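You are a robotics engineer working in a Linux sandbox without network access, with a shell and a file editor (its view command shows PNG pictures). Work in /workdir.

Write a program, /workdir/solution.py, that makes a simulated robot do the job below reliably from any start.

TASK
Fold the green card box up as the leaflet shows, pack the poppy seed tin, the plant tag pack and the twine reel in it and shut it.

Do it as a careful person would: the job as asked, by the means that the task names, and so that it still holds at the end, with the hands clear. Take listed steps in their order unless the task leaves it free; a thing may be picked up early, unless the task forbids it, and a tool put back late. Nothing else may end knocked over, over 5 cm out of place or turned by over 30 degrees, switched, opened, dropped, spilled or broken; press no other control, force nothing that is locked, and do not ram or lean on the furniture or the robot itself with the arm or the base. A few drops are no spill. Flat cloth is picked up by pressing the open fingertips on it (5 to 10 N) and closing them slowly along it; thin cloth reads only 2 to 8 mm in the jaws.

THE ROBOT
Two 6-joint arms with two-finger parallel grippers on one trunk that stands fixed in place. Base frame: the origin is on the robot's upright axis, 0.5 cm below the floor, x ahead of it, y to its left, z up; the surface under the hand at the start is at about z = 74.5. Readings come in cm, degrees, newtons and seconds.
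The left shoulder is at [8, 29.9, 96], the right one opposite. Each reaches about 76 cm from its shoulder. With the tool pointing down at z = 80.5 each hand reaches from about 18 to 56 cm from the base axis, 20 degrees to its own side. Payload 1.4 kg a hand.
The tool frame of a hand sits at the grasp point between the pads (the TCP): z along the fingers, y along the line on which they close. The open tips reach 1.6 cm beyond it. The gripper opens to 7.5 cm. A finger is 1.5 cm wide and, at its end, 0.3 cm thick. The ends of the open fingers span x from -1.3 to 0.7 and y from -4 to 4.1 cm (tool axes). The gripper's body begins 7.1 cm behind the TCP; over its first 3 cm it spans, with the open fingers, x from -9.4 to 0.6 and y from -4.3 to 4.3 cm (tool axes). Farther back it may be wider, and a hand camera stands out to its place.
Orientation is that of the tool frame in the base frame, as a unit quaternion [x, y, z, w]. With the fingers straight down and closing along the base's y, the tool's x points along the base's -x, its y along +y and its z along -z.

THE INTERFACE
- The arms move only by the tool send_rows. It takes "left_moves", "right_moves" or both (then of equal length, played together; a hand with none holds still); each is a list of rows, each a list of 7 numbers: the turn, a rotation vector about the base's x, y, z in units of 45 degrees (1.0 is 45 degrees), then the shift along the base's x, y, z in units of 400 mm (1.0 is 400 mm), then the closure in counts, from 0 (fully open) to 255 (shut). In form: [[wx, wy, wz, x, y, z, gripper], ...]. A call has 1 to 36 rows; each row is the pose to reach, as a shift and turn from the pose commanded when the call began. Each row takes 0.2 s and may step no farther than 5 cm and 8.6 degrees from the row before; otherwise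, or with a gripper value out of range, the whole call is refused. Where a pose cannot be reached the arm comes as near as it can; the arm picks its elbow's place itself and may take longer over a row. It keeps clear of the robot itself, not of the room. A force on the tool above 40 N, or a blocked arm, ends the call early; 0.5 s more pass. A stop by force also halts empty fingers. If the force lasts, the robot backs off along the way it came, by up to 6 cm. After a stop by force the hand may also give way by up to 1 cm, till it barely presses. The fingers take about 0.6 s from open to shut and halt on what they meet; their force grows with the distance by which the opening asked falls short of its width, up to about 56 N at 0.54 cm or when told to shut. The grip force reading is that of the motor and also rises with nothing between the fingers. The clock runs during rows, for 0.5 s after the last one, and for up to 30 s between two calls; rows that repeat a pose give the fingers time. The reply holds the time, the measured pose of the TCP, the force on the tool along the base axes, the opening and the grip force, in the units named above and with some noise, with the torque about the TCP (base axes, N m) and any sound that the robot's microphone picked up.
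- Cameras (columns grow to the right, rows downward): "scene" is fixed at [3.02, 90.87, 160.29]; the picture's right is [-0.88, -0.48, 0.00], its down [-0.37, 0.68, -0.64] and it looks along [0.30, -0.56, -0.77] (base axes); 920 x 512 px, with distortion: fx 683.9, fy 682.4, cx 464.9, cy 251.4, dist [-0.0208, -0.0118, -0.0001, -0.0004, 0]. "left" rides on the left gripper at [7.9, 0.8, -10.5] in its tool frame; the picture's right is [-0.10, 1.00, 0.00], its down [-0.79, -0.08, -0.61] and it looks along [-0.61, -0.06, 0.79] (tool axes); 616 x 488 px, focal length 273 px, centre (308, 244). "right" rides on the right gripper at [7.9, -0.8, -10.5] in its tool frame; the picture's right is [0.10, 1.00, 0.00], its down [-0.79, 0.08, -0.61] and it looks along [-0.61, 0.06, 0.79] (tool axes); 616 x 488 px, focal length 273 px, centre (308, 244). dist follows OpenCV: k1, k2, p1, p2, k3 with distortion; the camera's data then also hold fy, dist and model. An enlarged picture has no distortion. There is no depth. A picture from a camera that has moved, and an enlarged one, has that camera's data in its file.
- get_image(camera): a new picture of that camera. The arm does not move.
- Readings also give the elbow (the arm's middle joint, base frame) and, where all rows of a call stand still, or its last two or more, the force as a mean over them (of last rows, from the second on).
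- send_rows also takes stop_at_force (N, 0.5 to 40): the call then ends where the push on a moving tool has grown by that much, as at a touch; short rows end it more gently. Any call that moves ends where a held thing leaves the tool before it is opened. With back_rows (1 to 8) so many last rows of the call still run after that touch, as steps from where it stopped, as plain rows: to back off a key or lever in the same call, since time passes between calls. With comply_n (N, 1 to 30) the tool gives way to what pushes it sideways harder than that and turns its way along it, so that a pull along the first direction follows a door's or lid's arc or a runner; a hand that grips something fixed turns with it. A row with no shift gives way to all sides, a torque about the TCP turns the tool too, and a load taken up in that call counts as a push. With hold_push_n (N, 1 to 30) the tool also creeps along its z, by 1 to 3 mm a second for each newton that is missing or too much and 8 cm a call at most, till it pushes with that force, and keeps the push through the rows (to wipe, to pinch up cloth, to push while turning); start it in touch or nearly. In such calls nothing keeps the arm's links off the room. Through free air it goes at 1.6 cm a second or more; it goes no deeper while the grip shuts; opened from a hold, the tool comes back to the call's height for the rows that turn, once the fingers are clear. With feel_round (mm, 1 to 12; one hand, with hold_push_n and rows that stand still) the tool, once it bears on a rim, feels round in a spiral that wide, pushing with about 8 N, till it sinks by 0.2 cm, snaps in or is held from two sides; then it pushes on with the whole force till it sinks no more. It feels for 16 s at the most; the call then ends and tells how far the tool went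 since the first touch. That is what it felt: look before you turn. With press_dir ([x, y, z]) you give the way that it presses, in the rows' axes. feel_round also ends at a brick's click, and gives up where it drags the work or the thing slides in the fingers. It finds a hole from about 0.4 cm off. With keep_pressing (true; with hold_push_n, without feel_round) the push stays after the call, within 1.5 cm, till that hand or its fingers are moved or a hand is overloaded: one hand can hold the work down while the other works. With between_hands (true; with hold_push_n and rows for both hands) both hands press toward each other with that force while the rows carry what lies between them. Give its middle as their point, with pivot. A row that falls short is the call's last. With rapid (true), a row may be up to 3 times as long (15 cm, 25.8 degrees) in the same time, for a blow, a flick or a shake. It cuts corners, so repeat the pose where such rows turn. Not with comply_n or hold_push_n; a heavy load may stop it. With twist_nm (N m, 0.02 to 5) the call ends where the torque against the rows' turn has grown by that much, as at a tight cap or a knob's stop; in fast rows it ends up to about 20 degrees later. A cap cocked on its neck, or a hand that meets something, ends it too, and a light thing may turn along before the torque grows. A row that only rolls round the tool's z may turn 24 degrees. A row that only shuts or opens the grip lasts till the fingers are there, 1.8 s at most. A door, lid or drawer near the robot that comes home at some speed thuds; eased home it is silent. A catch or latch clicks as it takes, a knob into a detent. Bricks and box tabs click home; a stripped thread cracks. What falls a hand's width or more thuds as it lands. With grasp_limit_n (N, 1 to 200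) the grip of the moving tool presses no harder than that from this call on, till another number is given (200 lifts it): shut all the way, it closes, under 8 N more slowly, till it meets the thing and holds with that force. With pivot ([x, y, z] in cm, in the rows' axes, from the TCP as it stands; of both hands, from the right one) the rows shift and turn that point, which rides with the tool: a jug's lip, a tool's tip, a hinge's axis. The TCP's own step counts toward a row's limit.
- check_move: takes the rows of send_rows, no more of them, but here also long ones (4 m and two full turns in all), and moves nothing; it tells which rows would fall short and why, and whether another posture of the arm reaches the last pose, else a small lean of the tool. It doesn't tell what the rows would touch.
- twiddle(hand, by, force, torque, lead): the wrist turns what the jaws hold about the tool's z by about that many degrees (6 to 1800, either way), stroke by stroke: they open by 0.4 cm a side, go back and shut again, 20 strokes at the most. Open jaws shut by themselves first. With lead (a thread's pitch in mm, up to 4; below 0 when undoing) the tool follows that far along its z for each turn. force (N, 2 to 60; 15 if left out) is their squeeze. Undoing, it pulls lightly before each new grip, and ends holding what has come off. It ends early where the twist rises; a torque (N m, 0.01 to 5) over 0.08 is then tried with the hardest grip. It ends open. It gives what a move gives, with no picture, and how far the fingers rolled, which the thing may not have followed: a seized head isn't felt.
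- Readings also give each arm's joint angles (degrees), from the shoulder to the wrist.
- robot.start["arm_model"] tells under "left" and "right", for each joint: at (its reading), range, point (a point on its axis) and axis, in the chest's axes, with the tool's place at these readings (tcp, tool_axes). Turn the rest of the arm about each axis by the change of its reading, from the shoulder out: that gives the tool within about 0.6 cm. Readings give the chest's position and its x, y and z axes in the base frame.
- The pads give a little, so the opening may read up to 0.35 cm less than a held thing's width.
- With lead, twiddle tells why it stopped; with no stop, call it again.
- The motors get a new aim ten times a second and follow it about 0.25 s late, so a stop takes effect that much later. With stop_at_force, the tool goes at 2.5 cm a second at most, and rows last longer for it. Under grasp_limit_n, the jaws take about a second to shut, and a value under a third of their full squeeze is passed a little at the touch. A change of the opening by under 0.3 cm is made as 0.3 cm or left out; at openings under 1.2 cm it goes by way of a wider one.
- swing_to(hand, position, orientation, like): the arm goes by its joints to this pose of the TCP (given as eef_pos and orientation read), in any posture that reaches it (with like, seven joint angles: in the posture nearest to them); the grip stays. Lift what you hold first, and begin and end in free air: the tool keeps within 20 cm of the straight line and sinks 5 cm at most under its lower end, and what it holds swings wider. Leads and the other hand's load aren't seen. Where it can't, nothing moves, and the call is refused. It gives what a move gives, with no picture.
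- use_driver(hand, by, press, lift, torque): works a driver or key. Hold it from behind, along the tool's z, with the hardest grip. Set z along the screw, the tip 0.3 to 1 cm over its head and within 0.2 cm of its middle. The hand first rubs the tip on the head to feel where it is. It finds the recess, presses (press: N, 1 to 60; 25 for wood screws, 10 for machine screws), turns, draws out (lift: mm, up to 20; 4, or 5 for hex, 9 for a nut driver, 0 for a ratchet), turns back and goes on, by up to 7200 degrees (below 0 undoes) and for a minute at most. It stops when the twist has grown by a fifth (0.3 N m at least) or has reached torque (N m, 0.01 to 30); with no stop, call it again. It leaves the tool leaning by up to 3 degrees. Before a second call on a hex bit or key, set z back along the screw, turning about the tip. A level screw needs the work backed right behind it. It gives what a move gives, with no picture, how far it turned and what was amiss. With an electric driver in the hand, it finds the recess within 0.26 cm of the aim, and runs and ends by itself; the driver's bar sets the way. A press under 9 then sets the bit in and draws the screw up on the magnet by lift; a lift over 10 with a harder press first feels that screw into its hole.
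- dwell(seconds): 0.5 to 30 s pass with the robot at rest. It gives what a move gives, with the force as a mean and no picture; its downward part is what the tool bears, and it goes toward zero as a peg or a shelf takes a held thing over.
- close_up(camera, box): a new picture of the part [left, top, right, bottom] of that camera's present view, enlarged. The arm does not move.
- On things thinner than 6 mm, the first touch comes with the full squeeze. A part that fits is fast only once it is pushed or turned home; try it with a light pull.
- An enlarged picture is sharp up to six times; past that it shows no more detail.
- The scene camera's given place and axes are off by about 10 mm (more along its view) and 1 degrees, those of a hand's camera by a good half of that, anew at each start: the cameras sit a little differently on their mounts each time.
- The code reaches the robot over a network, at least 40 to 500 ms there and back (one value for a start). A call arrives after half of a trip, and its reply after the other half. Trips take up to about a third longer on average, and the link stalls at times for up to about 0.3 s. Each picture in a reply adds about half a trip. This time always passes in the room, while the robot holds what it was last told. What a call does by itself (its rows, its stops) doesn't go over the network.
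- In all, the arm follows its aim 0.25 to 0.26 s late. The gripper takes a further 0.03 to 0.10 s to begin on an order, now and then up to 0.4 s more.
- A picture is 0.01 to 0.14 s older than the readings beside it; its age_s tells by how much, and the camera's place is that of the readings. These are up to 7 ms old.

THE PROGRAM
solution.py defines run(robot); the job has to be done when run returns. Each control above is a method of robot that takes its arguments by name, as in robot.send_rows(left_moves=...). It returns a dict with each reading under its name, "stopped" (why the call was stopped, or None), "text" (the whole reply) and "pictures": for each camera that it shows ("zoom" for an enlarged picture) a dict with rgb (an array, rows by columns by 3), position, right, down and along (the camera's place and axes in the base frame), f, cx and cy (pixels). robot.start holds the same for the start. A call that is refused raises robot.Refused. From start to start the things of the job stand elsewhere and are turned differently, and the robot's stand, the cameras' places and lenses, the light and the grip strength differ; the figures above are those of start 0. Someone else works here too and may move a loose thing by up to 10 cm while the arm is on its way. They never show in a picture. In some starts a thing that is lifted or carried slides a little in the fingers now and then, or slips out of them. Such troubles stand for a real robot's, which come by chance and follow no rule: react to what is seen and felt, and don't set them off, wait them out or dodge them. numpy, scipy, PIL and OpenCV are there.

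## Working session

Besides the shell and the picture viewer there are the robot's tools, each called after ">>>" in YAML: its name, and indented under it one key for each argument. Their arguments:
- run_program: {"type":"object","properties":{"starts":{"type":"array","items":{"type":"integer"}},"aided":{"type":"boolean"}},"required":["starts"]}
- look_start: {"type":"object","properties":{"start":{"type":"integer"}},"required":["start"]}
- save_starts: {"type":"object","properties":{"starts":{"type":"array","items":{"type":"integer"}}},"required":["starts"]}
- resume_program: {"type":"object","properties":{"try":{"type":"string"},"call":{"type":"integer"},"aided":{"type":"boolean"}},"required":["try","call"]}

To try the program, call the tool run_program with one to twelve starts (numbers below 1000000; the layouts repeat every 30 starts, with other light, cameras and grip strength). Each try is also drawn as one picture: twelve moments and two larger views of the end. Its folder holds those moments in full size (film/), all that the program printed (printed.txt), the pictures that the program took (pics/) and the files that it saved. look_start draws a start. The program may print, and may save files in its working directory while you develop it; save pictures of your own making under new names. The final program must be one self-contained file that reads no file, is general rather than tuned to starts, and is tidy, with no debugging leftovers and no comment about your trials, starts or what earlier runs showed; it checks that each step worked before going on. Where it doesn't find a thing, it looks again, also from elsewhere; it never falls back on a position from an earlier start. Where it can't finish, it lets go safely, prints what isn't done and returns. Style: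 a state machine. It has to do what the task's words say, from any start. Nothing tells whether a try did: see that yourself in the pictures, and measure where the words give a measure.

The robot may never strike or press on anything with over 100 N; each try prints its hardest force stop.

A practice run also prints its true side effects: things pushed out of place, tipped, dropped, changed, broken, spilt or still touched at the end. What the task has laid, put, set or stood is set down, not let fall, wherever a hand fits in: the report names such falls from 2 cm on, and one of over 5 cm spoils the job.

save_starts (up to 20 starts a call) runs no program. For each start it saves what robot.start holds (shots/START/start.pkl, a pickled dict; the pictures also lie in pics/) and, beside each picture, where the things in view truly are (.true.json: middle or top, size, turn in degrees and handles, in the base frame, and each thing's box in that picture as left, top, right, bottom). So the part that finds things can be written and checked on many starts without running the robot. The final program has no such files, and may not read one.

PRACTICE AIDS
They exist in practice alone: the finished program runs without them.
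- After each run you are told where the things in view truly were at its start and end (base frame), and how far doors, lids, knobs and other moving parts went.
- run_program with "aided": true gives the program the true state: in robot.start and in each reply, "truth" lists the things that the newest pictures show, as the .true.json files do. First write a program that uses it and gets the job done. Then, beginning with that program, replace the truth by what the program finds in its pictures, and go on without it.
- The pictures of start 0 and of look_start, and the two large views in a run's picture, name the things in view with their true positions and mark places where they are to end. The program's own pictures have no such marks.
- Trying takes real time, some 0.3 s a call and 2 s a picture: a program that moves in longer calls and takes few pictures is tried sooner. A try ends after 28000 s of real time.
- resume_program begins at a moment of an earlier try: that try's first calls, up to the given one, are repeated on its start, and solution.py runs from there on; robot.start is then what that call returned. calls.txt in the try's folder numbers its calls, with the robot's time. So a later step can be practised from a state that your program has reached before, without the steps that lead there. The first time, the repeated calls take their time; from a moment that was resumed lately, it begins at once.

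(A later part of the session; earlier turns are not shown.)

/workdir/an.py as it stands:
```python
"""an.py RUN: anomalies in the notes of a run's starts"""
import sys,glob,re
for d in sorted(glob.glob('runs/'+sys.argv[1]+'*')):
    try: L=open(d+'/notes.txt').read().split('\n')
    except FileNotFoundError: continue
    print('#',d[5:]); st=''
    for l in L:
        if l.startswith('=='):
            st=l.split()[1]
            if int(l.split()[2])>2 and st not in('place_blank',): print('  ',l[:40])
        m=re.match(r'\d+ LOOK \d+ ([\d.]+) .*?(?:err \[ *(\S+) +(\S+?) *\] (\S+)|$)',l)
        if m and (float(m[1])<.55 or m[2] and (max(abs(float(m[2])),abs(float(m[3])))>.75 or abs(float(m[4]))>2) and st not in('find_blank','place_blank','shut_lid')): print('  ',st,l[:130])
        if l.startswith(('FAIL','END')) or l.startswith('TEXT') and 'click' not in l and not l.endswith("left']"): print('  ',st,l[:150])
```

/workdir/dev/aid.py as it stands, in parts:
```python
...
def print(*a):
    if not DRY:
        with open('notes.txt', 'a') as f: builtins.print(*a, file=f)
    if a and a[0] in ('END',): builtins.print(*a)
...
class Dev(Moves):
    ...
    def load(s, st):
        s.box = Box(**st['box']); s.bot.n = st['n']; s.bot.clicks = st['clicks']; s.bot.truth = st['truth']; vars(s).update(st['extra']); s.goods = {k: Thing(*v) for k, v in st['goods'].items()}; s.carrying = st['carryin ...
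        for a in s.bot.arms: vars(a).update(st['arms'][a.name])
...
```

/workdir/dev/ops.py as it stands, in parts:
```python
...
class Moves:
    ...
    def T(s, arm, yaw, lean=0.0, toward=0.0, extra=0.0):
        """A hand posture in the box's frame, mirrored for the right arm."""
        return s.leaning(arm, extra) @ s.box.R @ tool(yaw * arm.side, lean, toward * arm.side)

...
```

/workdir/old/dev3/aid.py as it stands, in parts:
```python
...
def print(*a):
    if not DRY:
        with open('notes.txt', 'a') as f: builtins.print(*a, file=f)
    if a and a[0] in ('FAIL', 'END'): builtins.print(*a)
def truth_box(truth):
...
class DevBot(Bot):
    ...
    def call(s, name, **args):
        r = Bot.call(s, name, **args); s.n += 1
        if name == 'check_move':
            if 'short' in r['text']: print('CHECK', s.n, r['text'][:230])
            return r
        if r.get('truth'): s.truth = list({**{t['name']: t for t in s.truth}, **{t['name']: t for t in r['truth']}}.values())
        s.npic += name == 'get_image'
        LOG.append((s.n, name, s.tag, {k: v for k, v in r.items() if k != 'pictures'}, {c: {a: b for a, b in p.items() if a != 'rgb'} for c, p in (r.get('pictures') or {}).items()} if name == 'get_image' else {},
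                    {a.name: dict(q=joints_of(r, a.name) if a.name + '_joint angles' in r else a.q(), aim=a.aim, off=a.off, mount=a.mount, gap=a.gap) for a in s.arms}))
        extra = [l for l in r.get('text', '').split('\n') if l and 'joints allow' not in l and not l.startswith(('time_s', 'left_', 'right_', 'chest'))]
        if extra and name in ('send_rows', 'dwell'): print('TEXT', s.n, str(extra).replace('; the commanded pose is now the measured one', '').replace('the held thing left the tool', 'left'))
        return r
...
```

```bash
cd /workdir; python3 an.py 084
```

```text
# 084_start2
   front_wall TEXT 328 ['stopped in row 13 (right hand): left']
   == shut_lid 3 792 t 1035.4
   shut_lid 833 LOOK 35 0.53 [37.2 11.1] 7 err [0.1 0.4] -0.4 top 53/94 inner 101/85 back 66/8 lid 61/-1 tuck 90/70
   == shut_lid 4 854 t 1114.3
   == shut_lid 5 920 t 1194.7
   shut_lid 963 LOOK 45 0.44 [36.8 11.5] 9 err [-0.1  0.4] -0.1 top 45/94 inner 98/85 back 68/3 lid 63/-0 tuck 90/63
   == shut_lid 6 984 t 1274.3
   shut_lid FAIL shut_lid
   shut_lid END {'place_blank': 3, 'shut_lid': 6} shut_lid
# 084_start20
   front_wall TEXT 299 ['stops so far: 1, the hardest at 40 N', 'stopped in row 13 (right hand): the force on the tool passed its limit at 40 N (the readings are fr
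   front_wall FAIL front_wall 299 Trouble('stopped in row 13 (right hand): the force on the tool passed its limit at 40 N (the readings are from after the stop); th
   recover TEXT 300 ['stops so far: 1, the hardest at 40 N']
   recover TEXT 302 ['stops so far: 1, the hardest at 40 N']
   recover TEXT 304 ['stops so far: 1, the hardest at 40 N']
   recover TEXT 306 ['stops so far: 1, the hardest at 40 N']
   recover TEXT 308 ['stops so far: 1, the hardest at 40 N']
   recover TEXT 310 ['stops so far: 1, the hardest at 40 N']
   recover TEXT 312 ['stops so far: 1, the hardest at 40 N']
   front_wall TEXT 316 ['stops so far: 1, the hardest at 40 N']
   front_wall TEXT 318 ['stops so far: 1, the hardest at 40 N']
   front_wall TEXT 320 ['stops so far: 1, the hardest at 40 N']
   front_wall TEXT 322 ['stops so far: 1, the hardest at 40 N']
   front_wall TEXT 324 ['stops so far: 1, the hardest at 40 N']
   front_wall TEXT 326 ['stops so far: 1, the hardest at 40 N']
   front_wall TEXT 328 ['stops so far: 1, the hardest at 40 N']
   front_wall TEXT 330 ['stops so far: 1, the hardest at 40 N']
   front_wall TEXT 332 ['stops so far: 1, the hardest at 40 N']
   front_wall TEXT 334 ['stops so far: 1, the hardest at 40 N']
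   front_wall TEXT 336 ['stops so far: 1, the hardest at 40 N', 'stopped in row 13 (right hand): left']
   front_wall TEXT 338 ['stops so far: 1, the hardest at 40 N']
   front_wall TEXT 340 ['stops so far: 1, the hardest at 40 N']
   front_wall TEXT 342 ['stops so far: 1, the hardest at 40 N']
   front_wall TEXT 344 ['stops so far: 1, the hardest at 40 N']
   front_wall TEXT 348 ['stops so far: 1, the hardest at 40 N']
   front_wall TEXT 350 ['stops so far: 1, the hardest at 40 N']
   front_wall TEXT 352 ['stops so far: 1, the hardest at 40 N']
   front_wall TEXT 354 ['stops so far: 1, the hardest at 40 N']
   front_wall TEXT 356 ['stops so far: 1, the hardest at 40 N']
   front_wall TEXT 358 ['stops so far: 1, the hardest at 40 N']
   front_wall TEXT 360 ['stops so far: 1, the hardest at 40 N']
   front_wall TEXT 361 ['stops so far: 1, the hardest at 40 N']
   front_wall TEXT 363 ['stops so far: 1, the hardest at 40 N']
   front_wall TEXT 365 ['stops so far: 1, the hardest at 40 N']
   front_wall TEXT 367 ['stops so far: 1, the hardest at 40 N']
   front_wall TEXT 369 ['stops so far: 1, the hardest at 40 N']
   front_wall TEXT 371 ['stops so far: 1, the hardest at 40 N']
   == front_wall 3 373 t 409.2
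   left_back_ear TEXT 375 ['stops so far: 1, the hardest at 40 N']
   left_back_ear TEXT 377 ['stops so far: 1, the hardest at 40 N']
   left_back_ear TEXT 379 ['stops so far: 1, the hardest at 40 N']
   left_back_ear TEXT 381 ['stops so far: 1, the hardest at 40 N']
   left_back_ear TEXT 383 ['stops so far: 1, the hardest at 40 N']
   left_back_ear TEXT 385 ['stops so far: 1, the hardest at 40 N']
   left_back_ear TEXT 389 ['stops so far: 1, the hardest at 40 N']
   left_back_ear TEXT 391 ['stops so far: 1, the hardest at 40 N']
   left_back_ear TEXT 393 ['stops so far: 1, the hardest at 40 N']
   left_back_ear TEXT 395 ['stops so far: 1, the hardest at 40 N']
   left_back_ear TEXT 397 ['stops so far: 1, the hardest at 40 N']
   left_back_ear TEXT 399 ['stops so far: 1, the hardest at 40 N']
   left_back_ear TEXT 401 ['stops so far: 1, the hardest at 40 N']
   left_back_ear TEXT 403 ['stops so far: 1, the hardest at 40 N']
   left_back_ear TEXT 405 ['stops so far: 1, the hardest at 40 N']
   left_back_ear TEXT 407 ['stops so far: 1, the hardest at 40 N']
   left_back_ear TEXT 408 ['stops so far: 1, the hardest at 40 N']
   left_back_ear TEXT 410 ['stops so far: 1, the hardest at 40 N']
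   left_back_ear TEXT 412 ['stops so far: 1, the hardest at 40 N']
   right_back_ear TEXT 415 ['stops so far: 1, the hardest at 40 N']
   right_back_ear TEXT 417 ['stops so far: 1, the hardest at 40 N']
   right_back_ear TEXT 419 ['stops so far: 1, the hardest at 40 N']
   right_back_ear TEXT 421 ['stops so far: 1, the hardest at 40 N']
   right_back_ear TEXT 423 ['stops so far: 1, the hardest at 40 N']
   right_back_ear TEXT 425 ['stops so far: 1, the hardest at 40 N']
   right_back_ear TEXT 427 ['stops so far: 1, the hardest at 40 N']
   right_back_ear TEXT 429 ['stops so far: 1, the hardest at 40 N']
   right_back_ear TEXT 431 ['stops so far: 1, the hardest at 40 N']
   right_back_ear TEXT 433 ['stops so far: 1, the hardest at 40 N']
   right_back_ear TEXT 435 ['stops so far: 1, the hardest at 40 N']
   right_back_ear TEXT 436 ['stops so far: 1, the hardest at 40 N']
   right_back_ear TEXT 438 ['stops so far: 1, the hardest at 40 N']
   right_back_ear TEXT 440 ['stops so far: 1, the hardest at 40 N']
   back_wall TEXT 443 ['stops so far: 1, the hardest at 40 N']
   back_wall TEXT 445 ['stops so far: 1, the hardest at 40 N']
   back_wall TEXT 447 ['stops so far: 1, the hardest at 40 N']
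   back_wall TEXT 449 ['stops so far: 1, the hardest at 40 N']
   back_wall TEXT 451 ['stops so far: 1, the hardest at 40 N']
   back_wall TEXT 452 ['stops so far: 1, the hardest at 40 N']
   back_wall TEXT 454 ['stops so far: 1, the hardest at 40 N']
   back_wall TEXT 456 ['stops so far: 1, the hardest at 40 N']
   back_wall TEXT 458 ['stops so far: 1, the hardest at 40 N']
   back_wall TEXT 460 ['stops so far: 1, the hardest at 40 N']
   left_wing TEXT 464 ['stops so far: 1, the hardest at 40 N']
   left_wing TEXT 466 ['stops so far: 1, the hardest at 40 N']
   left_wing TEXT 468 ['stops so far: 1, the hardest at 40 N']
   left_wing TEXT 470 ['stops so far: 1, the hardest at 40 N']
   left_wing TEXT 472 ['stops so far: 1, the hardest at 40 N']
   left_wing TEXT 474 ['stops so far: 1, the hardest at 40 N']
   left_wing TEXT 478 ['stops so far: 1, the hardest at 40 N']
   left_wing TEXT 480 ['stops so far: 1, the hardest at 40 N']
   left_wing TEXT 482 ['stops so far: 1, the hardest at 40 N']
   left_wing TEXT 484 ['stops so far: 1, the hardest at 40 N']
   left_wing TEXT 485 ['stops so far: 1, the hardest at 40 N']
   left_wing TEXT 487 ['stops so far: 1, the hardest at 40 N']
   left_wing TEXT 489 ['stops so far: 1, the hardest at 40 N']
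   left_wing TEXT 491 ['stops so far: 1, the hardest at 40 N']
   left_wing TEXT 493 ['stops so far: 1, the hardest at 40 N']
   right_wing TEXT 497 ['stops so far: 1, the hardest at 40 N']
   right_wing TEXT 499 ['stops so far: 1, the hardest at 40 N']
   right_wing TEXT 501 ['stops so far: 1, the hardest at 40 N']
   right_wing TEXT 503 ['stops so far: 1, the hardest at 40 N']
   right_wing TEXT 505 ['stops so far: 1, the hardest at 40 N']
   right_wing TEXT 507 ['stops so far: 1, the hardest at 40 N']
   right_wing TEXT 511 ['stops so far: 1, the hardest at 40 N']
   right_wing TEXT 513 ['stops so far: 1, the hardest at 40 N']
   right_wing TEXT 515 ['stops so far: 1, the hardest at 40 N']
   right_wing TEXT 516 ['stops so far: 1, the hardest at 40 N']
   right_wing TEXT 518 ['stops so far: 1, the hardest at 40 N']
   right_wing TEXT 520 ['stops so far: 1, the hardest at 40 N']
   right_wing TEXT 522 ['stops so far: 1, the hardest at 40 N']
   right_wing TEXT 524 ['stops so far: 1, the hardest at 40 N']
   lid_flap TEXT 528 ['stops so far: 1, the hardest at 40 N']
   lid_flap TEXT 530 ['stops so far: 1, the hardest at 40 N']
   lid_flap TEXT 532 ['stops so far: 1, the hardest at 40 N']
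   lid_flap TEXT 533 ['stops so far: 1, the hardest at 40 N']
   lid_flap TEXT 535 ['stops so far: 1, the hardest at 40 N']
   lid_flap TEXT 537 ['stops so far: 1, the hardest at 40 N']
   lid_flap TEXT 539 ['stops so far: 1, the hardest at 40 N']
   lid_flap TEXT 541 ['stops so far: 1, the hardest at 40 N']
   pack_tin TEXT 545 ['stops so far: 1, the hardest at 40 N']
   pack_tin TEXT 547 ['stops so far: 1, the hardest at 40 N']
   pack_tin TEXT 549 ['stops so far: 1, the hardest at 40 N']
   pack_tin TEXT 551 ['stops so far: 1, the hardest at 40 N']
   pack_tin TEXT 553 ['stops so far: 1, the hardest at 40 N']
   pack_tin TEXT 555 ['stops so far: 1, the hardest at 40 N']
   pack_tin TEXT 559 ['stops so far: 1, the hardest at 40 N']
   pack_tin TEXT 561 ['stops so far: 1, the hardest at 40 N']
   pack_tin TEXT 564 ['stops so far: 1, the hardest at 40 N']
   pack_tin TEXT 566 ['stops so far: 1, the hardest at 40 N']
   pack_tin TEXT 569 ['stops so far: 1, the hardest at 40 N']
   pack_tin TEXT 571 ['stops so far: 1, the hardest at 40 N']
   pack_tin TEXT 573 ['stops so far: 1, the hardest at 40 N']
   pack_tin TEXT 575 ['stops so far: 1, the hardest at 40 N']
   pack_tin TEXT 577 ['stops so far: 1, the hardest at 40 N']
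   pack_tin TEXT 579 ['stops so far: 1, the hardest at 40 N']
   pack_tin TEXT 581 ['stops so far: 1, the hardest at 40 N']
   pack_tin TEXT 583 ['stops so far: 1, the hardest at 40 N']
   pack_tin TEXT 585 ['stops so far: 1, the hardest at 40 N']
   pack_tin TEXT 587 ['stops so far: 1, the hardest at 40 N']
   pack_tin TEXT 591 ['stops so far: 1, the hardest at 40 N']
   pack_tags TEXT 594 ['stops so far: 1, the hardest at 40 N']
   pack_tags TEXT 596 ['stops so far: 1, the hardest at 40 N']
   pack_tags TEXT 599 ['stops so far: 1, the hardest at 40 N']
   pack_tags TEXT 601 ['stops so far: 1, the hardest at 40 N']
   pack_tags TEXT 604 ['stops so far: 1, the hardest at 40 N']
   pack_tags TEXT 606 ['stops so far: 1, the hardest at 40 N']
   pack_tags TEXT 608 ['stops so far: 1, the hardest at 40 N']
   pack_tags TEXT 610 ['stops so far: 1, the hardest at 40 N']
   pack_tags TEXT 612 ['stops so far: 1, the hardest at 40 N']
   pack_tags TEXT 614 ['stops so far: 1, the hardest at 40 N']
   pack_tags TEXT 616 ['stops so far: 1, the hardest at 40 N']
   pack_tags TEXT 618 ['stops so far: 1, the hardest at 40 N']
   pack_tags TEXT 620 ['stops so far: 1, the hardest at 40 N']
   pack_tags TEXT 622 ['stops so far: 1, the hardest at 40 N']
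   pack_tags TEXT 626 ['stops so far: 1, the hardest at 40 N']
   pack_reel TEXT 629 ['stops so far: 1, the hardest at 40 N']
   pack_reel TEXT 631 ['stops so far: 1, the hardest at 40 N']
   pack_reel TEXT 634 ['stops so far: 1, the hardest at 40 N']
   pack_reel TEXT 636 ['stops so far: 1, the hardest at 40 N']
   pack_reel TEXT 639 ['stops so far: 1, the hardest at 40 N']
   pack_reel TEXT 641 ['stops so far: 1, the hardest at 40 N']
   pack_reel TEXT 643 ['stops so far: 1, the hardest at 40 N']
   pack_reel TEXT 645 ['stops so far: 1, the hardest at 40 N']
   pack_reel TEXT 647 ['stops so far: 1, the hardest at 40 N']
   pack_reel TEXT 649 ['stops so far: 1, the hardest at 40 N']
   pack_reel TEXT 651 ['stops so far: 1, the hardest at 40 N']
   pack_reel TEXT 653 ['stops so far: 1, the hardest at 40 N']
   pack_reel TEXT 655 ['stops so far: 1, the hardest at 40 N']
   pack_reel TEXT 657 ['stops so far: 1, the hardest at 40 N']
   pack_reel TEXT 661 ['stops so far: 1, the hardest at 40 N']
   shut_lid TEXT 664 ['stops so far: 1, the hardest at 40 N']
   shut_lid TEXT 666 ['stops so far: 1, the hardest at 40 N']
   shut_lid TEXT 668 ['stops so far: 1, the hardest at 40 N']
   shut_lid TEXT 670 ['stops so far: 1, the hardest at 40 N']
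   shut_lid TEXT 672 ['stops so far: 1, the hardest at 40 N']
   shut_lid TEXT 674 ['stops so far: 1, the hardest at 40 N']
   shut_lid TEXT 676 ['stops so far: 1, the hardest at 40 N']
   shut_lid TEXT 678 ['stops so far: 1, the hardest at 40 N']
   shut_lid TEXT 680 ['stops so far: 1, the hardest at 40 N']
   shut_lid TEXT 682 ['stops so far: 1, the hardest at 40 N']
   shut_lid TEXT 684 ['stops so far: 1, the hardest at 40 N']
   shut_lid TEXT 686 ['stops so far: 1, the hardest at 40 N']
   shut_lid TEXT 688 ['stops so far: 1, the hardest at 40 N']
   shut_lid TEXT 690 ['stops so far: 1, the hardest at 40 N']
   shut_lid TEXT 692 ['stops so far: 1, the hardest at 40 N']
   shut_lid TEXT 694 ['stops so far: 1, the hardest at 40 N']
   shut_lid FAIL shut_lid 694 Trouble('the flap has caught on the front wall')
   recover TEXT 695 ['stops so far: 1, the hardest at 40 N']
   recover TEXT 697 ['stops so far: 1, the hardest at 40 N']
   recover TEXT 699 ['stops so far: 1, the hardest at 40 N']
   recover TEXT 701 ['stops so far: 1, the hardest at 40 N']
   recover TEXT 703 ['stops so far: 1, the hardest at 40 N']
   recover TEXT 705 ['stops so far: 1, the hardest at 40 N']
   recover TEXT 707 ['stops so far: 1, the hardest at 40 N']
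   shut_lid TEXT 711 ['stops so far: 1, the hardest at 40 N']
   shut_lid TEXT 713 ['stops so far: 1, the hardest at 40 N']
   shut_lid TEXT 715 ['stops so far: 1, the hardest at 40 N']
   shut_lid TEXT 717 ['stops so far: 1, the hardest at 40 N']
   shut_lid TEXT 719 ['stops so far: 1, the hardest at 40 N']
   shut_lid TEXT 721 ['stops so far: 1, the hardest at 40 N']
   shut_lid TEXT 725 ['stops so far: 1, the hardest at 40 N']
   shut_lid TEXT 727 ['stops so far: 1, the hardest at 40 N']
   shut_lid TEXT 729 ['stops so far: 1, the hardest at 40 N']
   shut_lid TEXT 731 ['stops so far: 1, the hardest at 40 N']
   shut_lid TEXT 733 ['stops so far: 1, the hardest at 40 N']
   shut_lid TEXT 735 ['stops so far: 1, the hardest at 40 N']
   shut_lid TEXT 737 ['stops so far: 1, the hardest at 40 N']
   shut_lid TEXT 739 ['stops so far: 1, the hardest at 40 N']
   shut_lid TEXT 741 ['stops so far: 1, the hardest at 40 N']
   shut_lid TEXT 743 ['stops so far: 1, the hardest at 40 N']
   shut_lid TEXT 745 ['stops so far: 1, the hardest at 40 N']
   shut_lid TEXT 747 ['stops so far: 1, the hardest at 40 N']
   shut_lid TEXT 749 ['stops so far: 1, the hardest at 40 N']
   shut_lid TEXT 751 ['stops so far: 1, the hardest at 40 N']
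   shut_lid TEXT 753 ['stops so far: 1, the hardest at 40 N']
   shut_lid TEXT 755 ['stops so far: 1, the hardest at 40 N']
   shut_lid TEXT 757 ['stops so far: 1, the hardest at 40 N']
   shut_lid TEXT 759 ['stops so far: 1, the hardest at 40 N']
   shut_lid TEXT 762 ['stops so far: 1, the hardest at 40 N']
   shut_lid TEXT 764 ['stops so far: 1, the hardest at 40 N']
   shut_lid TEXT 767 ['stops so far: 1, the hardest at 40 N']
   shut_lid TEXT 769 ['stops so far: 1, the hardest at 40 N']
   shut_lid TEXT 772 ['stops so far: 1, the hardest at 40 N']
   shut_lid TEXT 774 ['stops so far: 1, the hardest at 40 N']
   shut_lid TEXT 777 ['stops so far: 1, the hardest at 40 N']
   shut_lid TEXT 779 ['stops so far: 1, the hardest at 40 N']
   == shut_lid 3 781 t 997.7
   shut_lid TEXT 783 ['stops so far: 1, the hardest at 40 N']
   shut_lid TEXT 785 ['stops so far: 1, the hardest at 40 N']
   shut_lid TEXT 787 ['stops so far: 1, the hardest at 40 N']
   shut_lid TEXT 789 ['stops so far: 1, the hardest at 40 N']
   shut_lid TEXT 791 ['stops so far: 1, the hardest at 40 N']
   shut_lid TEXT 793 ['stops so far: 1, the hardest at 40 N']
   shut_lid TEXT 795 ['stops so far: 1, the hardest at 40 N']
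   shut_lid TEXT 797 ['stops so far: 1, the hardest at 40 N']
   shut_lid TEXT 799 ['stops so far: 1, the hardest at 40 N']
   shut_lid TEXT 801 ['stops so far: 1, the hardest at 40 N']
   shut_lid TEXT 803 ['stops so far: 1, the hardest at 40 N']
   shut_lid TEXT 805 ['stops so far: 1, the hardest at 40 N']
   shut_lid TEXT 807 ['stops so far: 1, the hardest at 40 N']
   shut_lid TEXT 809 ['stops so far: 1, the hardest at 40 N']
   shut_lid TEXT 811 ['stops so far: 1, the hardest at 40 N']
   shut_lid TEXT 813 ['stops so far: 1, the hardest at 40 N']
   shut_lid TEXT 815 ['stops so far: 1, the hardest at 40 N']
   shut_lid TEXT 817 ['stops so far: 1, the hardest at 40 N']
   shut_lid TEXT 820 ['stops so far: 1, the hardest at 40 N']
   shut_lid TEXT 822 ['stops so far: 1, the hardest at 40 N']
   shut_lid TEXT 825 ['stops so far: 1, the hardest at 40 N']
   shut_lid TEXT 827 ['stops so far: 1, the hardest at 40 N']
   shut_lid TEXT 830 ['stops so far: 1, the hardest at 40 N']
   shut_lid TEXT 832 ['stops so far: 1, the hardest at 40 N']
   shut_lid TEXT 835 ['stops so far: 1, the hardest at 40 N']
   shut_lid TEXT 837 ['stops so far: 1, the hardest at 40 N']
   == shut_lid 4 839 t 1070.2
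   shut_lid TEXT 841 ['stops so far: 1, the hardest at 40 N']
   shut_lid TEXT 843 ['stops so far: 1, the hardest at 40 N']
   shut_lid TEXT 845 ['stops so far: 1, the hardest at 40 N']
   shut_lid TEXT 847 ['stops so far: 1, the hardest at 40 N']
   shut_lid TEXT 849 ['stops so far: 1, the hardest at 40 N']
   shut_lid TEXT 851 ['stops so far: 1, the hardest at 40 N']
   shut_lid TEXT 853 ['stops so far: 1, the hardest at 40 N']
   shut_lid TEXT 855 ['stops so far: 1, the hardest at 40 N']
   shut_lid TEXT 857 ['stops so far: 1, the hardest at 40 N']
   shut_lid FAIL shut_lid 857 Trouble('the card does not give way')
   == recover 3 857 t 1090.3
   recover TEXT 858 ['stops so far: 1, the hardest at 40 N']
   recover TEXT 860 ['stops so far: 1, the hardest at 40 N']
   recover TEXT 862 ['stops so far: 1, the hardest at 40 N']
   recover TEXT 864 ['stops so far: 1, the hardest at 40 N']
   recover TEXT 866 ['stops so far: 1, the hardest at 40 N']
   recover TEXT 868 ['stops so far: 1, the hardest at 40 N']
   recover TEXT 870 ['stops so far: 1, the hardest at 40 N']
   == shut_lid 5 872 t 1104.5
   shut_lid TEXT 874 ['stops so far: 1, the hardest at 40 N']
   shut_lid TEXT 876 ['stops so far: 1, the hardest at 40 N']
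   shut_lid TEXT 878 ['stops so far: 1, the hardest at 40 N']
   shut_lid TEXT 880 ['stops so far: 1, the hardest at 40 N']
   shut_lid TEXT 882 ['stops so far: 1, the hardest at 40 N']
   shut_lid TEXT 884 ['stops so far: 1, the hardest at 40 N']
   shut_lid TEXT 888 ['stops so far: 1, the hardest at 40 N']
   shut_lid TEXT 890 ['stops so far: 1, the hardest at 40 N']
   shut_lid TEXT 892 ['stops so far: 1, the hardest at 40 N']
   shut_lid TEXT 894 ['stops so far: 1, the hardest at 40 N']
   shut_lid TEXT 896 ['stops so far: 1, the hardest at 40 N']
   shut_lid TEXT 898 ['stops so far: 1, the hardest at 40 N']
   shut_lid TEXT 900 ['stops so far: 1, the hardest at 40 N']
   shut_lid TEXT 902 ['stops so far: 1, the hardest at 40 N']
   shut_lid TEXT 904 ['stops so far: 1, the hardest at 40 N']
   shut_lid TEXT 906 ['stops so far: 1, the hardest at 40 N']
   shut_lid TEXT 908 ['stops so far: 1, the hardest at 40 N']
   shut_lid TEXT 910 ['stops so far: 1, the hardest at 40 N']
   shut_lid TEXT 912 ['stops so far: 1, the hardest at 40 N']
   shut_lid TEXT 914 ['stops so far: 1, the hardest at 40 N']
   shut_lid TEXT 916 ['stops so far: 1, the hardest at 40 N']
   shut_lid TEXT 918 ['stops so far: 1, the hardest at 40 N']
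   shut_lid TEXT 920 ['stops so far: 1, the hardest at 40 N']
   shut_lid TEXT 922 ['stops so far: 1, the hardest at 40 N']
   shut_lid TEXT 925 ['stops so far: 1, the hardest at 40 N']
   shut_lid TEXT 927 ['stops so far: 1, the hardest at 40 N']
   shut_lid TEXT 930 ['stops so far: 1, the hardest at 40 N']
   shut_lid TEXT 932 ['stops so far: 1, the hardest at 40 N']
   shut_lid TEXT 935 ['stops so far: 1, the hardest at 40 N']
   shut_lid TEXT 937 ['stops so far: 1, the hardest at 40 N']
   shut_lid TEXT 940 ['stops so far: 1, the hardest at 40 N']
   shut_lid TEXT 942 ['stops so far: 1, the hardest at 40 N']
   == shut_lid 6 944 t 1200.2
   shut_lid FAIL shut_lid
   shut_lid END {'place_blank': 3, 'front_wall': 3, 'recover': 3, 'shut_lid': 6} shut_lid
# 084_start28
   front_wall TEXT 314 ['stopped in row 13 (right hand): left']
   pack_tin FAIL pack_tin 560 Trouble('the way is not free: left hand would fall short: row 3, 4 (row 3: the arm would meet the other arm; short by 0.9 cm and 0.0
   recover FAIL recover 567 Trouble('the way is not free: left hand would fall short: row 2, 3, 4, 5, 6 (row 2: the arm would meet the other arm; short by 2.3 cm
   recover FAIL recover 574 Trouble('the way is not free: left hand would fall short: row 7, 8, 9, 10 (row 7: the arm would meet the other arm; short by 0.3 cm a
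   == recover 3 574 t 813.7
   recover FAIL recover 581 Trouble('the way is not free: left hand would fall short: row 7, 8, 9, 10 (row 7: the arm would meet the other arm; short by 0.3 cm a
   == recover 4 581 t 816.1
   recover FAIL recover 588 Trouble('the way is not free: left hand would fall short: row 7, 8, 9, 10 (row 7: the arm would meet the other arm; short by 0.3 cm a
   == recover 5 588 t 818.5
   recover FAIL recover 595 Trouble('the way is not free: left hand would fall short: row 7, 8, 9, 10 (row 7: the arm would meet the other arm; short by 0.3 cm a
   == recover 6 595 t 821.0
   recover FAIL recover 602 Trouble('the way is not free: left hand would fall short: row 7, 8, 9, 10 (row 7: the arm would meet the other arm; short by 0.3 cm a
   == recover 7 602 t 823.4
   recover FAIL recover 609 Trouble('the way is not free: left hand would fall short: row 7, 8, 9, 10 (row 7: the arm would meet the other arm; short by 0.3 cm a
   == recover 8 609 t 825.9
   recover FAIL recover 616 Trouble('the way is not free: left hand would fall short: row 7, 8, 9, 10 (row 7: the arm would meet the other arm; short by 0.3 cm a
   == recover 9 616 t 828.3
   recover FAIL recover
   recover END {'place_blank': 3, 'recover': 9} recover
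# 084_start3
   front_wall TEXT 387 ['stopped in row 13 (right hand): left']
   shut_lid FAIL shut_lid 750 Trouble('the flap has caught on the front wall')
   recover 765 LOOK 30 0.82 [38.2  9.9] -11 err [ 0.6 -1.1] -6.1 fear+ 82/90 fear- 84/90 top 77/95 inner 95/84 back 48/91 lid 42/42
   shut_lid 816 LOOK 32 0.31 [36.6 11.6] 5 err [1.6 1.7] 5.2 side+ 98/90 bear- 92/84 top 75/95 inner 95/84 back 13/20 lid 32/89 tuck 94/105
   shut_lid 821 LOOK 33 0.32 [36.7 11.5] 5 err [1.7 1.6] 4.9 side+ 100/90 fear- 85/90 bear+ 93/86 bear- 93/84 top 75/95 inner 95/84 back 4/20 
   == shut_lid 3 827 t 1298.0
   == shut_lid 4 899 t 1416.7
   shut_lid FAIL shut_lid 927 Trouble('the card does not give way')
   == shut_lid 5 942 t 1476.7
   shut_lid 993 LOOK 43 0.51 [36.2 10.3] -1 err [0.6 0.8] -0.2 side+ 97/90 fear+ 84/90 bear+ 94/88 bear- 89/84 front 83/89 top 57/95 inner 77/
   == shut_lid 6 1016 t 1598.3
   shut_lid FAIL shut_lid
   shut_lid END {'place_blank': 7, 'shut_lid': 6, 'recover': 2} shut_lid
# 084_start5
   == right_front_ear 3 361 t 522.2
   front_wall TEXT 404 ['stopped in row 13 (right hand): left']
   == front_wall 3 484 t 699.3
   == front_wall 4 507 t 733.2
   == front_wall 5 530 t 767.1
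   == front_wall 6 553 t 801.1
   front_wall FAIL front_wall
   front_wall END {'place_blank': 8, 'right_front_ear': 3, 'front_wall': 6} front_wall
# 084_start7
   front_wall TEXT 359 ['stopped in row 13 (right hand): left']
   pack_tin FAIL pack_tin 616 Trouble('a finger has come down on the poppy seed tin')
   recover FAIL recover 631 Trouble('the way is not free: right hand would fall short: row 7, 8, 9, 10, 11 (row 7: the arm would meet the other arm; short by 1.4
   recover FAIL recover 646 Trouble('the way is not free: right hand would fall short: row 7, 8, 9, 10, 11 (row 7: the arm would meet the other arm; short by 1.6
   == recover 3 646 t 886.6
   recover FAIL recover 651 Trouble('the right hand cannot reach [ 29. -33. 108.]')
   == recover 4 651 t 892.4
   recover FAIL recover 656 Trouble('the right hand cannot reach [ 29. -33. 108.]')
   == recover 5 656 t 897.3
   recover FAIL recover 657 Trouble('the left hand cannot reach [40. -2. 94.]')
   == recover 6 657 t 898.5
   recover FAIL recover 658 Trouble('the left hand cannot reach [40. -2. 94.]')
   == recover 7 658 t 899.6
   recover FAIL recover 659 Trouble('the left hand cannot reach [40. -2. 94.]')
   == recover 8 659 t 900.8
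   recover FAIL recover 660 Trouble('the left hand cannot reach [40. -2. 94.]')
   == recover 9 660 t 901.9
   recover FAIL recover
   recover END {'place_blank': 4, 'recover': 9} recover
```

```bash
cd /workdir; sed -i "s/not l.startswith(('time_s', 'left_', 'right_', 'chest'))/not l.startswith(('time_s', 'left_', 'right_', 'chest', 'stops so far'))/" dev/aid.py
sed -i "s/if a and a\[0\] in ('FAIL', 'END'): builtins.print/if a and a[0] in ('END',): builtins.print/" dev/aid.py
for f in runs/084*/notes.txt; do sed -i "/^TEXT [0-9]* \['stops so far: [^']*'\]$/d" $f; done
sed -i "s/and 'click' not in l:/and 'click' not in l and not l.endswith(\"left']\"):/" an.py
cat > nt.sh <<'E'
#!/bin/bash
# nt.sh RUN 'state k' lines [width]
d=$(ls -d runs/$1* | tail -1); sed -n "/^== $2 /,\$p" $d/notes.txt | head -${3:-20} | sed -E 's/ (fear[+-]|top|inner) [0-9]+\/[0-9]+//g; s/  +/ /g; s/\[ /[/g' | cut -c1-${4:-150}
E
chmod +x nt.sh; for s in 2 20 3; do echo "#$s"; ./nt.sh 084_start$s/ 'shut_lid 1' 8; done
```

```text
#2
#20
#3sed: can't read runs/084_start2/solution.py/notes.txt: Not a directory
sed: can't read runs/084_start20/solution.py/notes.txt: Not a directory
sed: can't read runs/084_start3/solution.py/notes.txt: Not a directory
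```

```bash
cd /workdir; cat > nt.sh <<'E'
#!/bin/bash
# nt.sh RUN START 'state k' lines [width]
sed -n "/^== $3 /,\$p" runs/$1_start$2/notes.txt | head -${4:-20} | sed -E 's/ (fear[+-]|top|inner) [0-9]+\/[0-9]+//g; s/  +/ /g; s/\[ /[/g' | cut -c1-${5:-150}
E
for s in 2 20 3; do echo "#$s"; ./nt.sh 084 $s 'shut_lid 1' 7; grep LOOK runs/084_start$s/notes.txt | awk -v n=$(grep '^== shut_lid 1 ' runs/084_start$s/notes.txt | cut -d' ' -f4) '$1<n' | grep -E "back [0-9]" | tail -1 | cut -c1-170; done
```

```text
#2
== shut_lid 1 670 t 878.4
676 hold r [-6.8 -8.4 4.7] e [-0.5 -0.3 -0.4] F [0 -4 18] g 0.0 box (38.4, 10.0, 0.0, 0)
694 up 70 3.3 l [-5.5 3. 7.9] e [-0.4 0. -0.6] F [1 -1 -1] g 7.5 back 24 lid -2 tuck 72
696 bend l [-1.8 2.6 7.5] e [0.7 -0.4 -0.2] F [3 -2 -2] g 3.49
700 down l [-2.7 3. 5.2] e [0.2 -0. -0.6] F [0 1 2] g 3.49
702 level l [-4.4 2.7 5.5] e [-0.7 -0.3 -1.2] F [-4 2 1] g 4.09 back 25 box (38.0, 10.3, 2.0, 0)
704 open 95 2.7 l [-6.7 3.1 4.4] e [-1.1 0.1 -1.4] F [3 -2 -2] g 7.5
454 LOOK 15 0.78 [35.7  9. ] 0 err [-0.  0.] 0.2 top 79/94 inner 90/85 back 35/35
#20
== shut_lid 1 662 t 850.6
668 hold r [-6.5 -8.2 4.6] e [-0.2 -0.2 -0.5] F [-3 -5 19] g 0.0 box (38.8, 11.3, -1.0, 0)
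688 up 62 4.2 l [-4.3 2.9 8.4] e [0.8 -0.1 -0.1] F [1 1 4] g 7.51 bear- 90 back 91 lid 61 box (38.4, 11.7, 2.0, 0)
690 bend l [-3.6 3.2 7.3] e [-1.1 0.2 -0.4] F [-3 -1 7] g 3.58 front 90 side+ 90 lid 78 tuck 75 box (39.4, 11.1, -5.0, 0)
694 down l [-2.6 3. 6.8] e [0.3 0. 1.1] F [-10 0 19] g 3.55 front 91 wing- 103 tuck 76 box (40.8, 10.2, -13.0, 0)
FAIL shut_lid 694 Trouble('the flap has caught on the front wall')
== recover 2 694 t 883.3
462 LOOK 16 0.83 [35.7 14.3] 0 err [0.1 0.1] -0.1 top 78/92 back 37/37
#3
== shut_lid 1 716 t 1139.2
722 hold r [-6.2 -8.4 4.7] e [0.2 -0.5 -0.4] F [-2 -6 18] g 0.0 box (37.9, 12.7, -1.0, 0)
742 up 65 3.9 l [-4.7 2.9 8.3] e [0.4 -0.1 -0.2] F [1 0 2] g 7.51 inner 85 top 94 front 90 side- 90 back 91 lid 65 bear- 90 box (37.6, 13.0, 1.0, 0)
744 bend l [-3.1 3.1 7.6] e [-0.6 0.1 -0.1] F [-2 -2 5] g 3.7 lid 78 tuck 76 box (38.9, 12.2, -7.0, 0)
750 down l [-2.6 3. 6.9] e [0.3 0. 1.1] F [-10 0 21] g 3.7 wing- 98 box (40.0, 11.7, -12.0, 0)
FAIL shut_lid 750 Trouble('the flap has caught on the front wall')
== recover 1 750 t 1184.0
515 LOOK 20 0.77 [35.8 14.7] 0 err [ 0.1 -0.1] 0.1 fear+ 84/90 fear- 84/90 top 81/89 back 38/37
```

```bash
cd /workdir; python3 - <<'E'
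import pickle,glob
for d in sorted(glob.glob('runs/08[14]*')):
    S=pickle.load(open(d+'/saves.pkl','rb'))
    for k in ('shut_lid','pack_tin'):
        if k in S:
            st=pickle.loads(S[k]); T={t['name'][15:]:t.get('now') for t in st['truth']}
            print(d[5:],k,{n:round(st['box']['angles'][n]) for n in ('back','lid','tuck')},[T.get(n) for n in ('back wall','lid','lid flap')]); break
E
echo; ./nt.sh 084 7 'pack_tin 1' 9 | tail -6; ./nt.sh 084 28 'pack_tin 1' 9 130| tail -6; ./nt.sh 084 5 'front_wall 1' 20 130; ./nt.sh 084 20 'front_wall 1' 4 230
```

```text
081_start15 shut_lid {'back': 33, 'lid': -2, 'tuck': 78} [32.3, -0.5, 77.3]
081_start4 shut_lid {'back': 35, 'lid': -2, 'tuck': 78} [34.1, -0.9, 77.8]
084_start2 shut_lid {'back': 33, 'lid': -2, 'tuck': 80} [32.3, -1.0, 79.2]
084_start20 shut_lid {'back': 35, 'lid': -2, 'tuck': 79} [34.0, -0.8, 77.9]
084_start28 pack_tin {'back': 30, 'lid': 0, 'tuck': 79} [30.7, -0.8, 78.5]
084_start3 shut_lid {'back': 35, 'lid': -1, 'tuck': 79} [34.6, -0.7, 78.3]
084_start7 pack_tin {'back': 32, 'lid': -1, 'tuck': 79} [31.8, -0.9, 78.6]

607 GOODS [0.9 3.1] reel [18.8 -19.2] e[-0.8 -0.6] tin [3.2 -20.3] e[-0.6 -0.5] pack [10.9 -19.8] e[-0.8 -0.6]
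GRIP left 10 1.8 yaw 106 1.5 yaw -165 [2.8 4.4 0.3]
612 GOODS [1. 2.] tin [3.9 -20.2] e[0.1 -0.4]
616 land l [3.9 -20.3 1.7] e [-0.3 -0.1 1.4] F [-5 6 7] g 7.5 box (37.7, 17.2, 1.0, 0)
FAIL pack_tin 616 Trouble('a finger has come down on the poppy seed tin')
== recover 1 616 t 868.3
543 GOODS [1. 3.2] reel [7.5 -29.2] e[0.3 0.4] tin [-9.2 -29.2] e[0.6 -0.2] pack [-0.9 -29.1] e[0.4 0.3]
GRIP left 20 1.8 yaw 115 1.6 yaw -174 [2.9 4.4 0.3]
548 GOODS [1. 1.5] tin [-7.9 -30.6] e[1.9 -1.6]
552 land l [-8.3 -30.5 1.3] e [-0.2 -0.7 1. ] F [-2 5 6] g 7.5 back 30 box (38.3, 8.6, -3.0, 0)
554 grip l [-8.1 -30.8 1.3] e [-0. -1. 1.] F [-3 6 3] g 4.93
CHECK 555 left hand would fall short: row 1, 2, 3, 4 (row 1: the arm would meet the other arm; short by 2.7 cm and 1.0 degrees; an
== front_wall 1 380 t 559.9
CHECK 383 right hand would fall short: row 12, 13 (row 12: the arm would meet the robot's body; short by 2.5 cm and 0.0 degrees; n
CHECK 384 right hand would fall short: row 13 (row 13: the arm would meet the robot's body; short by 2.5 cm and 0.0 degrees; no cl
394 clamp l [4.1 7.1 0.3] e [-0.4 -0.1 -0.4] F [2 5 24] g 5.61 side+ 92 fear+ 89 bear+ 4 front 76 back 0 top 7 inner 6 side- 69 fe
TEXT 404 ['stopped in row 13 (right hand): left']
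406 roll r [-5.3 -5.4 2.5] e [0.2 -0.1 0.4] F [-2 0 9] g 2.68 side+ 90 fear+ 90 bear+ 0 front 90 top 98 inner 47 side- 90 fear- 90
408 low r [-5.7 -5.6 0.9] e [-0.2 -0.3 -1.1] F [0 1 10] g 2.71 inner 58
410 squeeze r [-6.4 -5.4 0.9] e [-0.1 -0.1 0.3] F [1 0 10] g 0.88 top 76 inner 105
414 stroke r [-6.9 -5.7 0.5] e [-0.6 -0.4 0.2] F [0 -4 24] g 0.88 inner 104
422 stroke r [-7.2 -6.1 -0.4] e [-0.9 -0.8 -0.7] F [-1 -2 25] g 0.88 top 80 inner 101
430 stroke r [-7.3 -6.3 -0.6] e [-1. -1. -0.9] F [0 0 28] g 0.88 top 81 inner 100 box (42.3, 20.2, 1.0, 0)
444 press r [-4. -2.7 3.2] e [-0.3 0.2 0. ] F [0 -3 11] g 0.0 side+ 89 inner 98 box (42.3, 20.2, 0.0, 0)
446 press r [-4.3 -2.9 2.7] e [-0.6 0. -0.5] F [3 -1 21] g 0.0 side+ 90 front 89 top 92 inner 87
448 press r [-4.8 -3.1 1.9] e [-1.1 -0.2 -1.3] F [5 0 28] g 0.0 top 94 inner 85
461 LOOK 17 0.74 [42.2 20.2] 0 err [-0.2 -0. ] -0.1 front 89/89
== front_wall 2 461 t 665.4
467 press r [-4.2 -2.5 3.2] e [-0.5 0.4 -0. ] F [0 -2 12] g 0.0 top 95 inner 84
469 press r [-4.5 -2.7 2.8] e [-0.8 0.1 -0.4] F [3 0 21] g 0.0
471 press r [-4.9 -2.9 1.9] e [-1.2 -0. -1.3] F [3 -1 28] g 0.0
484 LOOK 18 0.82 [42.3 20.2] 0 err [-0.2 -0. ] -0.2 front 89/89
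== front_wall 1 294 t 324.6
CHECK 297 right hand would fall short: row 11, 12, 13 (row 11: the arm would meet the robot's body; short by 1.6 cm and 0.0 degrees; no clear posture reaches the last pose from here; it does with the tool turned by [-10.0, 9.0, 6.
TEXT 299 ['stops so far: 1, the hardest at 40 N', 'stopped in row 13 (right hand): the force on the tool passed its limit at 40 N (the readings are from after the stop)']
FAIL front_wall 299 Trouble('stopped in row 13 (right hand): the force on the tool passed its limit at 40 N (the readings are from after the stop); the commanded pose is now the measured one')
```

```bash
cd /workdir; python3 - <<'E'
import pickle,numpy as np
L=pickle.load(open('runs/084_start20/log.pkl','rb'))
for n,name,tag,r,_,A in L:
    if n in (296,299,300): print(n,name,{k:r[k] for k in ('right_eef_pos','right_ft_force','right_moment','right_joint angles','right_elbow','left_eef_pos','left_ft_force')},A['right']['aim'].round(0))
L=pickle.load(open('runs/084_start5/log.pkl','rb'))
print([(n,l) for n,name,tag,r,_,A in L for l in r.get('text','').split('\n') if 'heard' in l])
E
grep -c "meet the robot's body" runs/084*/notes.txt runs/081*/notes.txt; grep -h "^CHECK" runs/084_start{2,3,5,20}/notes.txt | cut -c1-125; grep -n "^== " runs/084_start20/notes.txt | awk '{print $2,$4}' | head -22 | tr '\n' ' '
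```

```text
296 send_rows {'right_eef_pos': [38.4, -10.47, 92.97], 'right_ft_force': [-0.2, -0.2, 1.5], 'right_moment': [-0.07, -0.01, -0.01], 'right_joint angles': [28.1, 7.4, 0.0, 110.5, 33.2, 78.4, -18.7], 'right_elbow': [10.8, -27.4, 122.2], 'left_eef_pos': [47.41, 19.63, 74.95], 'left_ft_force': [4.3, 1.6, 25.9]} [ 28.   7. 111.  33.  78. -19.]
299 send_rows {'right_eef_pos': [23.14, 6.95, 75.55], 'right_ft_force': [0.1, -0.3, 1.2], 'right_moment': [0.04, -0.05, -0.02], 'right_joint angles': [61.5, 33.3, 0.0, 122.2, -5.7, 75.1, -23.6], 'right_elbow': [13.91, -15.49, 118.09], 'left_eef_pos': [47.73, 19.72, 75.53], 'left_ft_force': [-0.2, 1.0, 2.7]} [ 62.  34. 122.  -7.  75. -22.]
300 dwell {'right_eef_pos': [23.13, 6.95, 75.55], 'right_ft_force': [-0.7, -0.3, 0.5], 'right_moment': [0.01, -0.05, 0.0], 'right_joint angles': [61.5, 33.3, 0.0, 122.2, -5.7, 75.1, -23.6], 'right_elbow': [13.91, -15.49, 118.09], 'left_eef_pos': [47.74, 19.72, 75.55], 'left_ft_force': [-0.4, 1.2, 2.8]} [ 62.  34. 122.  -7.  75. -22.]
[]
runs/084_start2/notes.txt:4
runs/084_start20/notes.txt:1
runs/084_start28/notes.txt:5
runs/084_start3/notes.txt:2
runs/084_start5/notes.txt:2
runs/084_start7/notes.txt:1
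runs/081_start15/notes.txt:0
runs/081_start4/notes.txt:1
CHECK 306 right hand would fall short: row 11, 12, 13 (row 11: the arm would meet the robot's body; short by 1.1 cm and 0.0 d
CHECK 573 left hand would fall short: row 2, 3, 4 (row 2: the arm would meet the robot's body; short by 1.4 cm and 1.0 degree
CHECK 576 left hand would fall short: row 3, 4, 5, 6 (row 3: the arm would meet the robot's body; short by 0.7 cm and 0.0 deg
CHECK 579 left hand would fall short: row 2, 3, 4, 5, 6, 7 (row 2: the arm would meet the robot's body; short by 0.3 cm and 0
CHECK 367 right hand would fall short: row 12, 13 (row 12: the arm would meet the robot's body; short by 1.3 cm and 0.0 degre
CHECK 565 left hand would fall short: row 23, 24 (row 23: the arm would meet the robot's body; short by 0.3 cm and 2.0 degree
CHECK 1004 left hand would fall short: row 4, 5, 6, 7, 8, 9, 10, 11, 12, 13, 14, 15, 16, 17, 18, 19 (row 4: the arm would mee
CHECK 1007 left hand would fall short: row 1, 2, 3, 4, 5, 6, 7 (row 1: the arm would meet the other arm; short by 0.5 cm and 
CHECK 383 right hand would fall short: row 12, 13 (row 12: the arm would meet the robot's body; short by 2.5 cm and 0.0 degre
CHECK 384 right hand would fall short: row 13 (row 13: the arm would meet the robot's body; short by 2.5 cm and 0.0 degrees; 
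CHECK 297 right hand would fall short: row 11, 12, 13 (row 11: the arm would meet the robot's body; short by 1.6 cm and 0.0 d
find_blank 0 find_tray 9 place_blank 14 place_blank 26 calibrate 26 find_tray 64 place_blank 69 right_side 69 right_side 143 left_side 143 left_side 211 left_front_ear 211 left_front_ear 251 right_front_ear 251 right_front_ear 275 front_crease 275 front_crease 294 front_wall 294 recover 299 front_wall 314 front_wall 373 left_back_ear 373 
```

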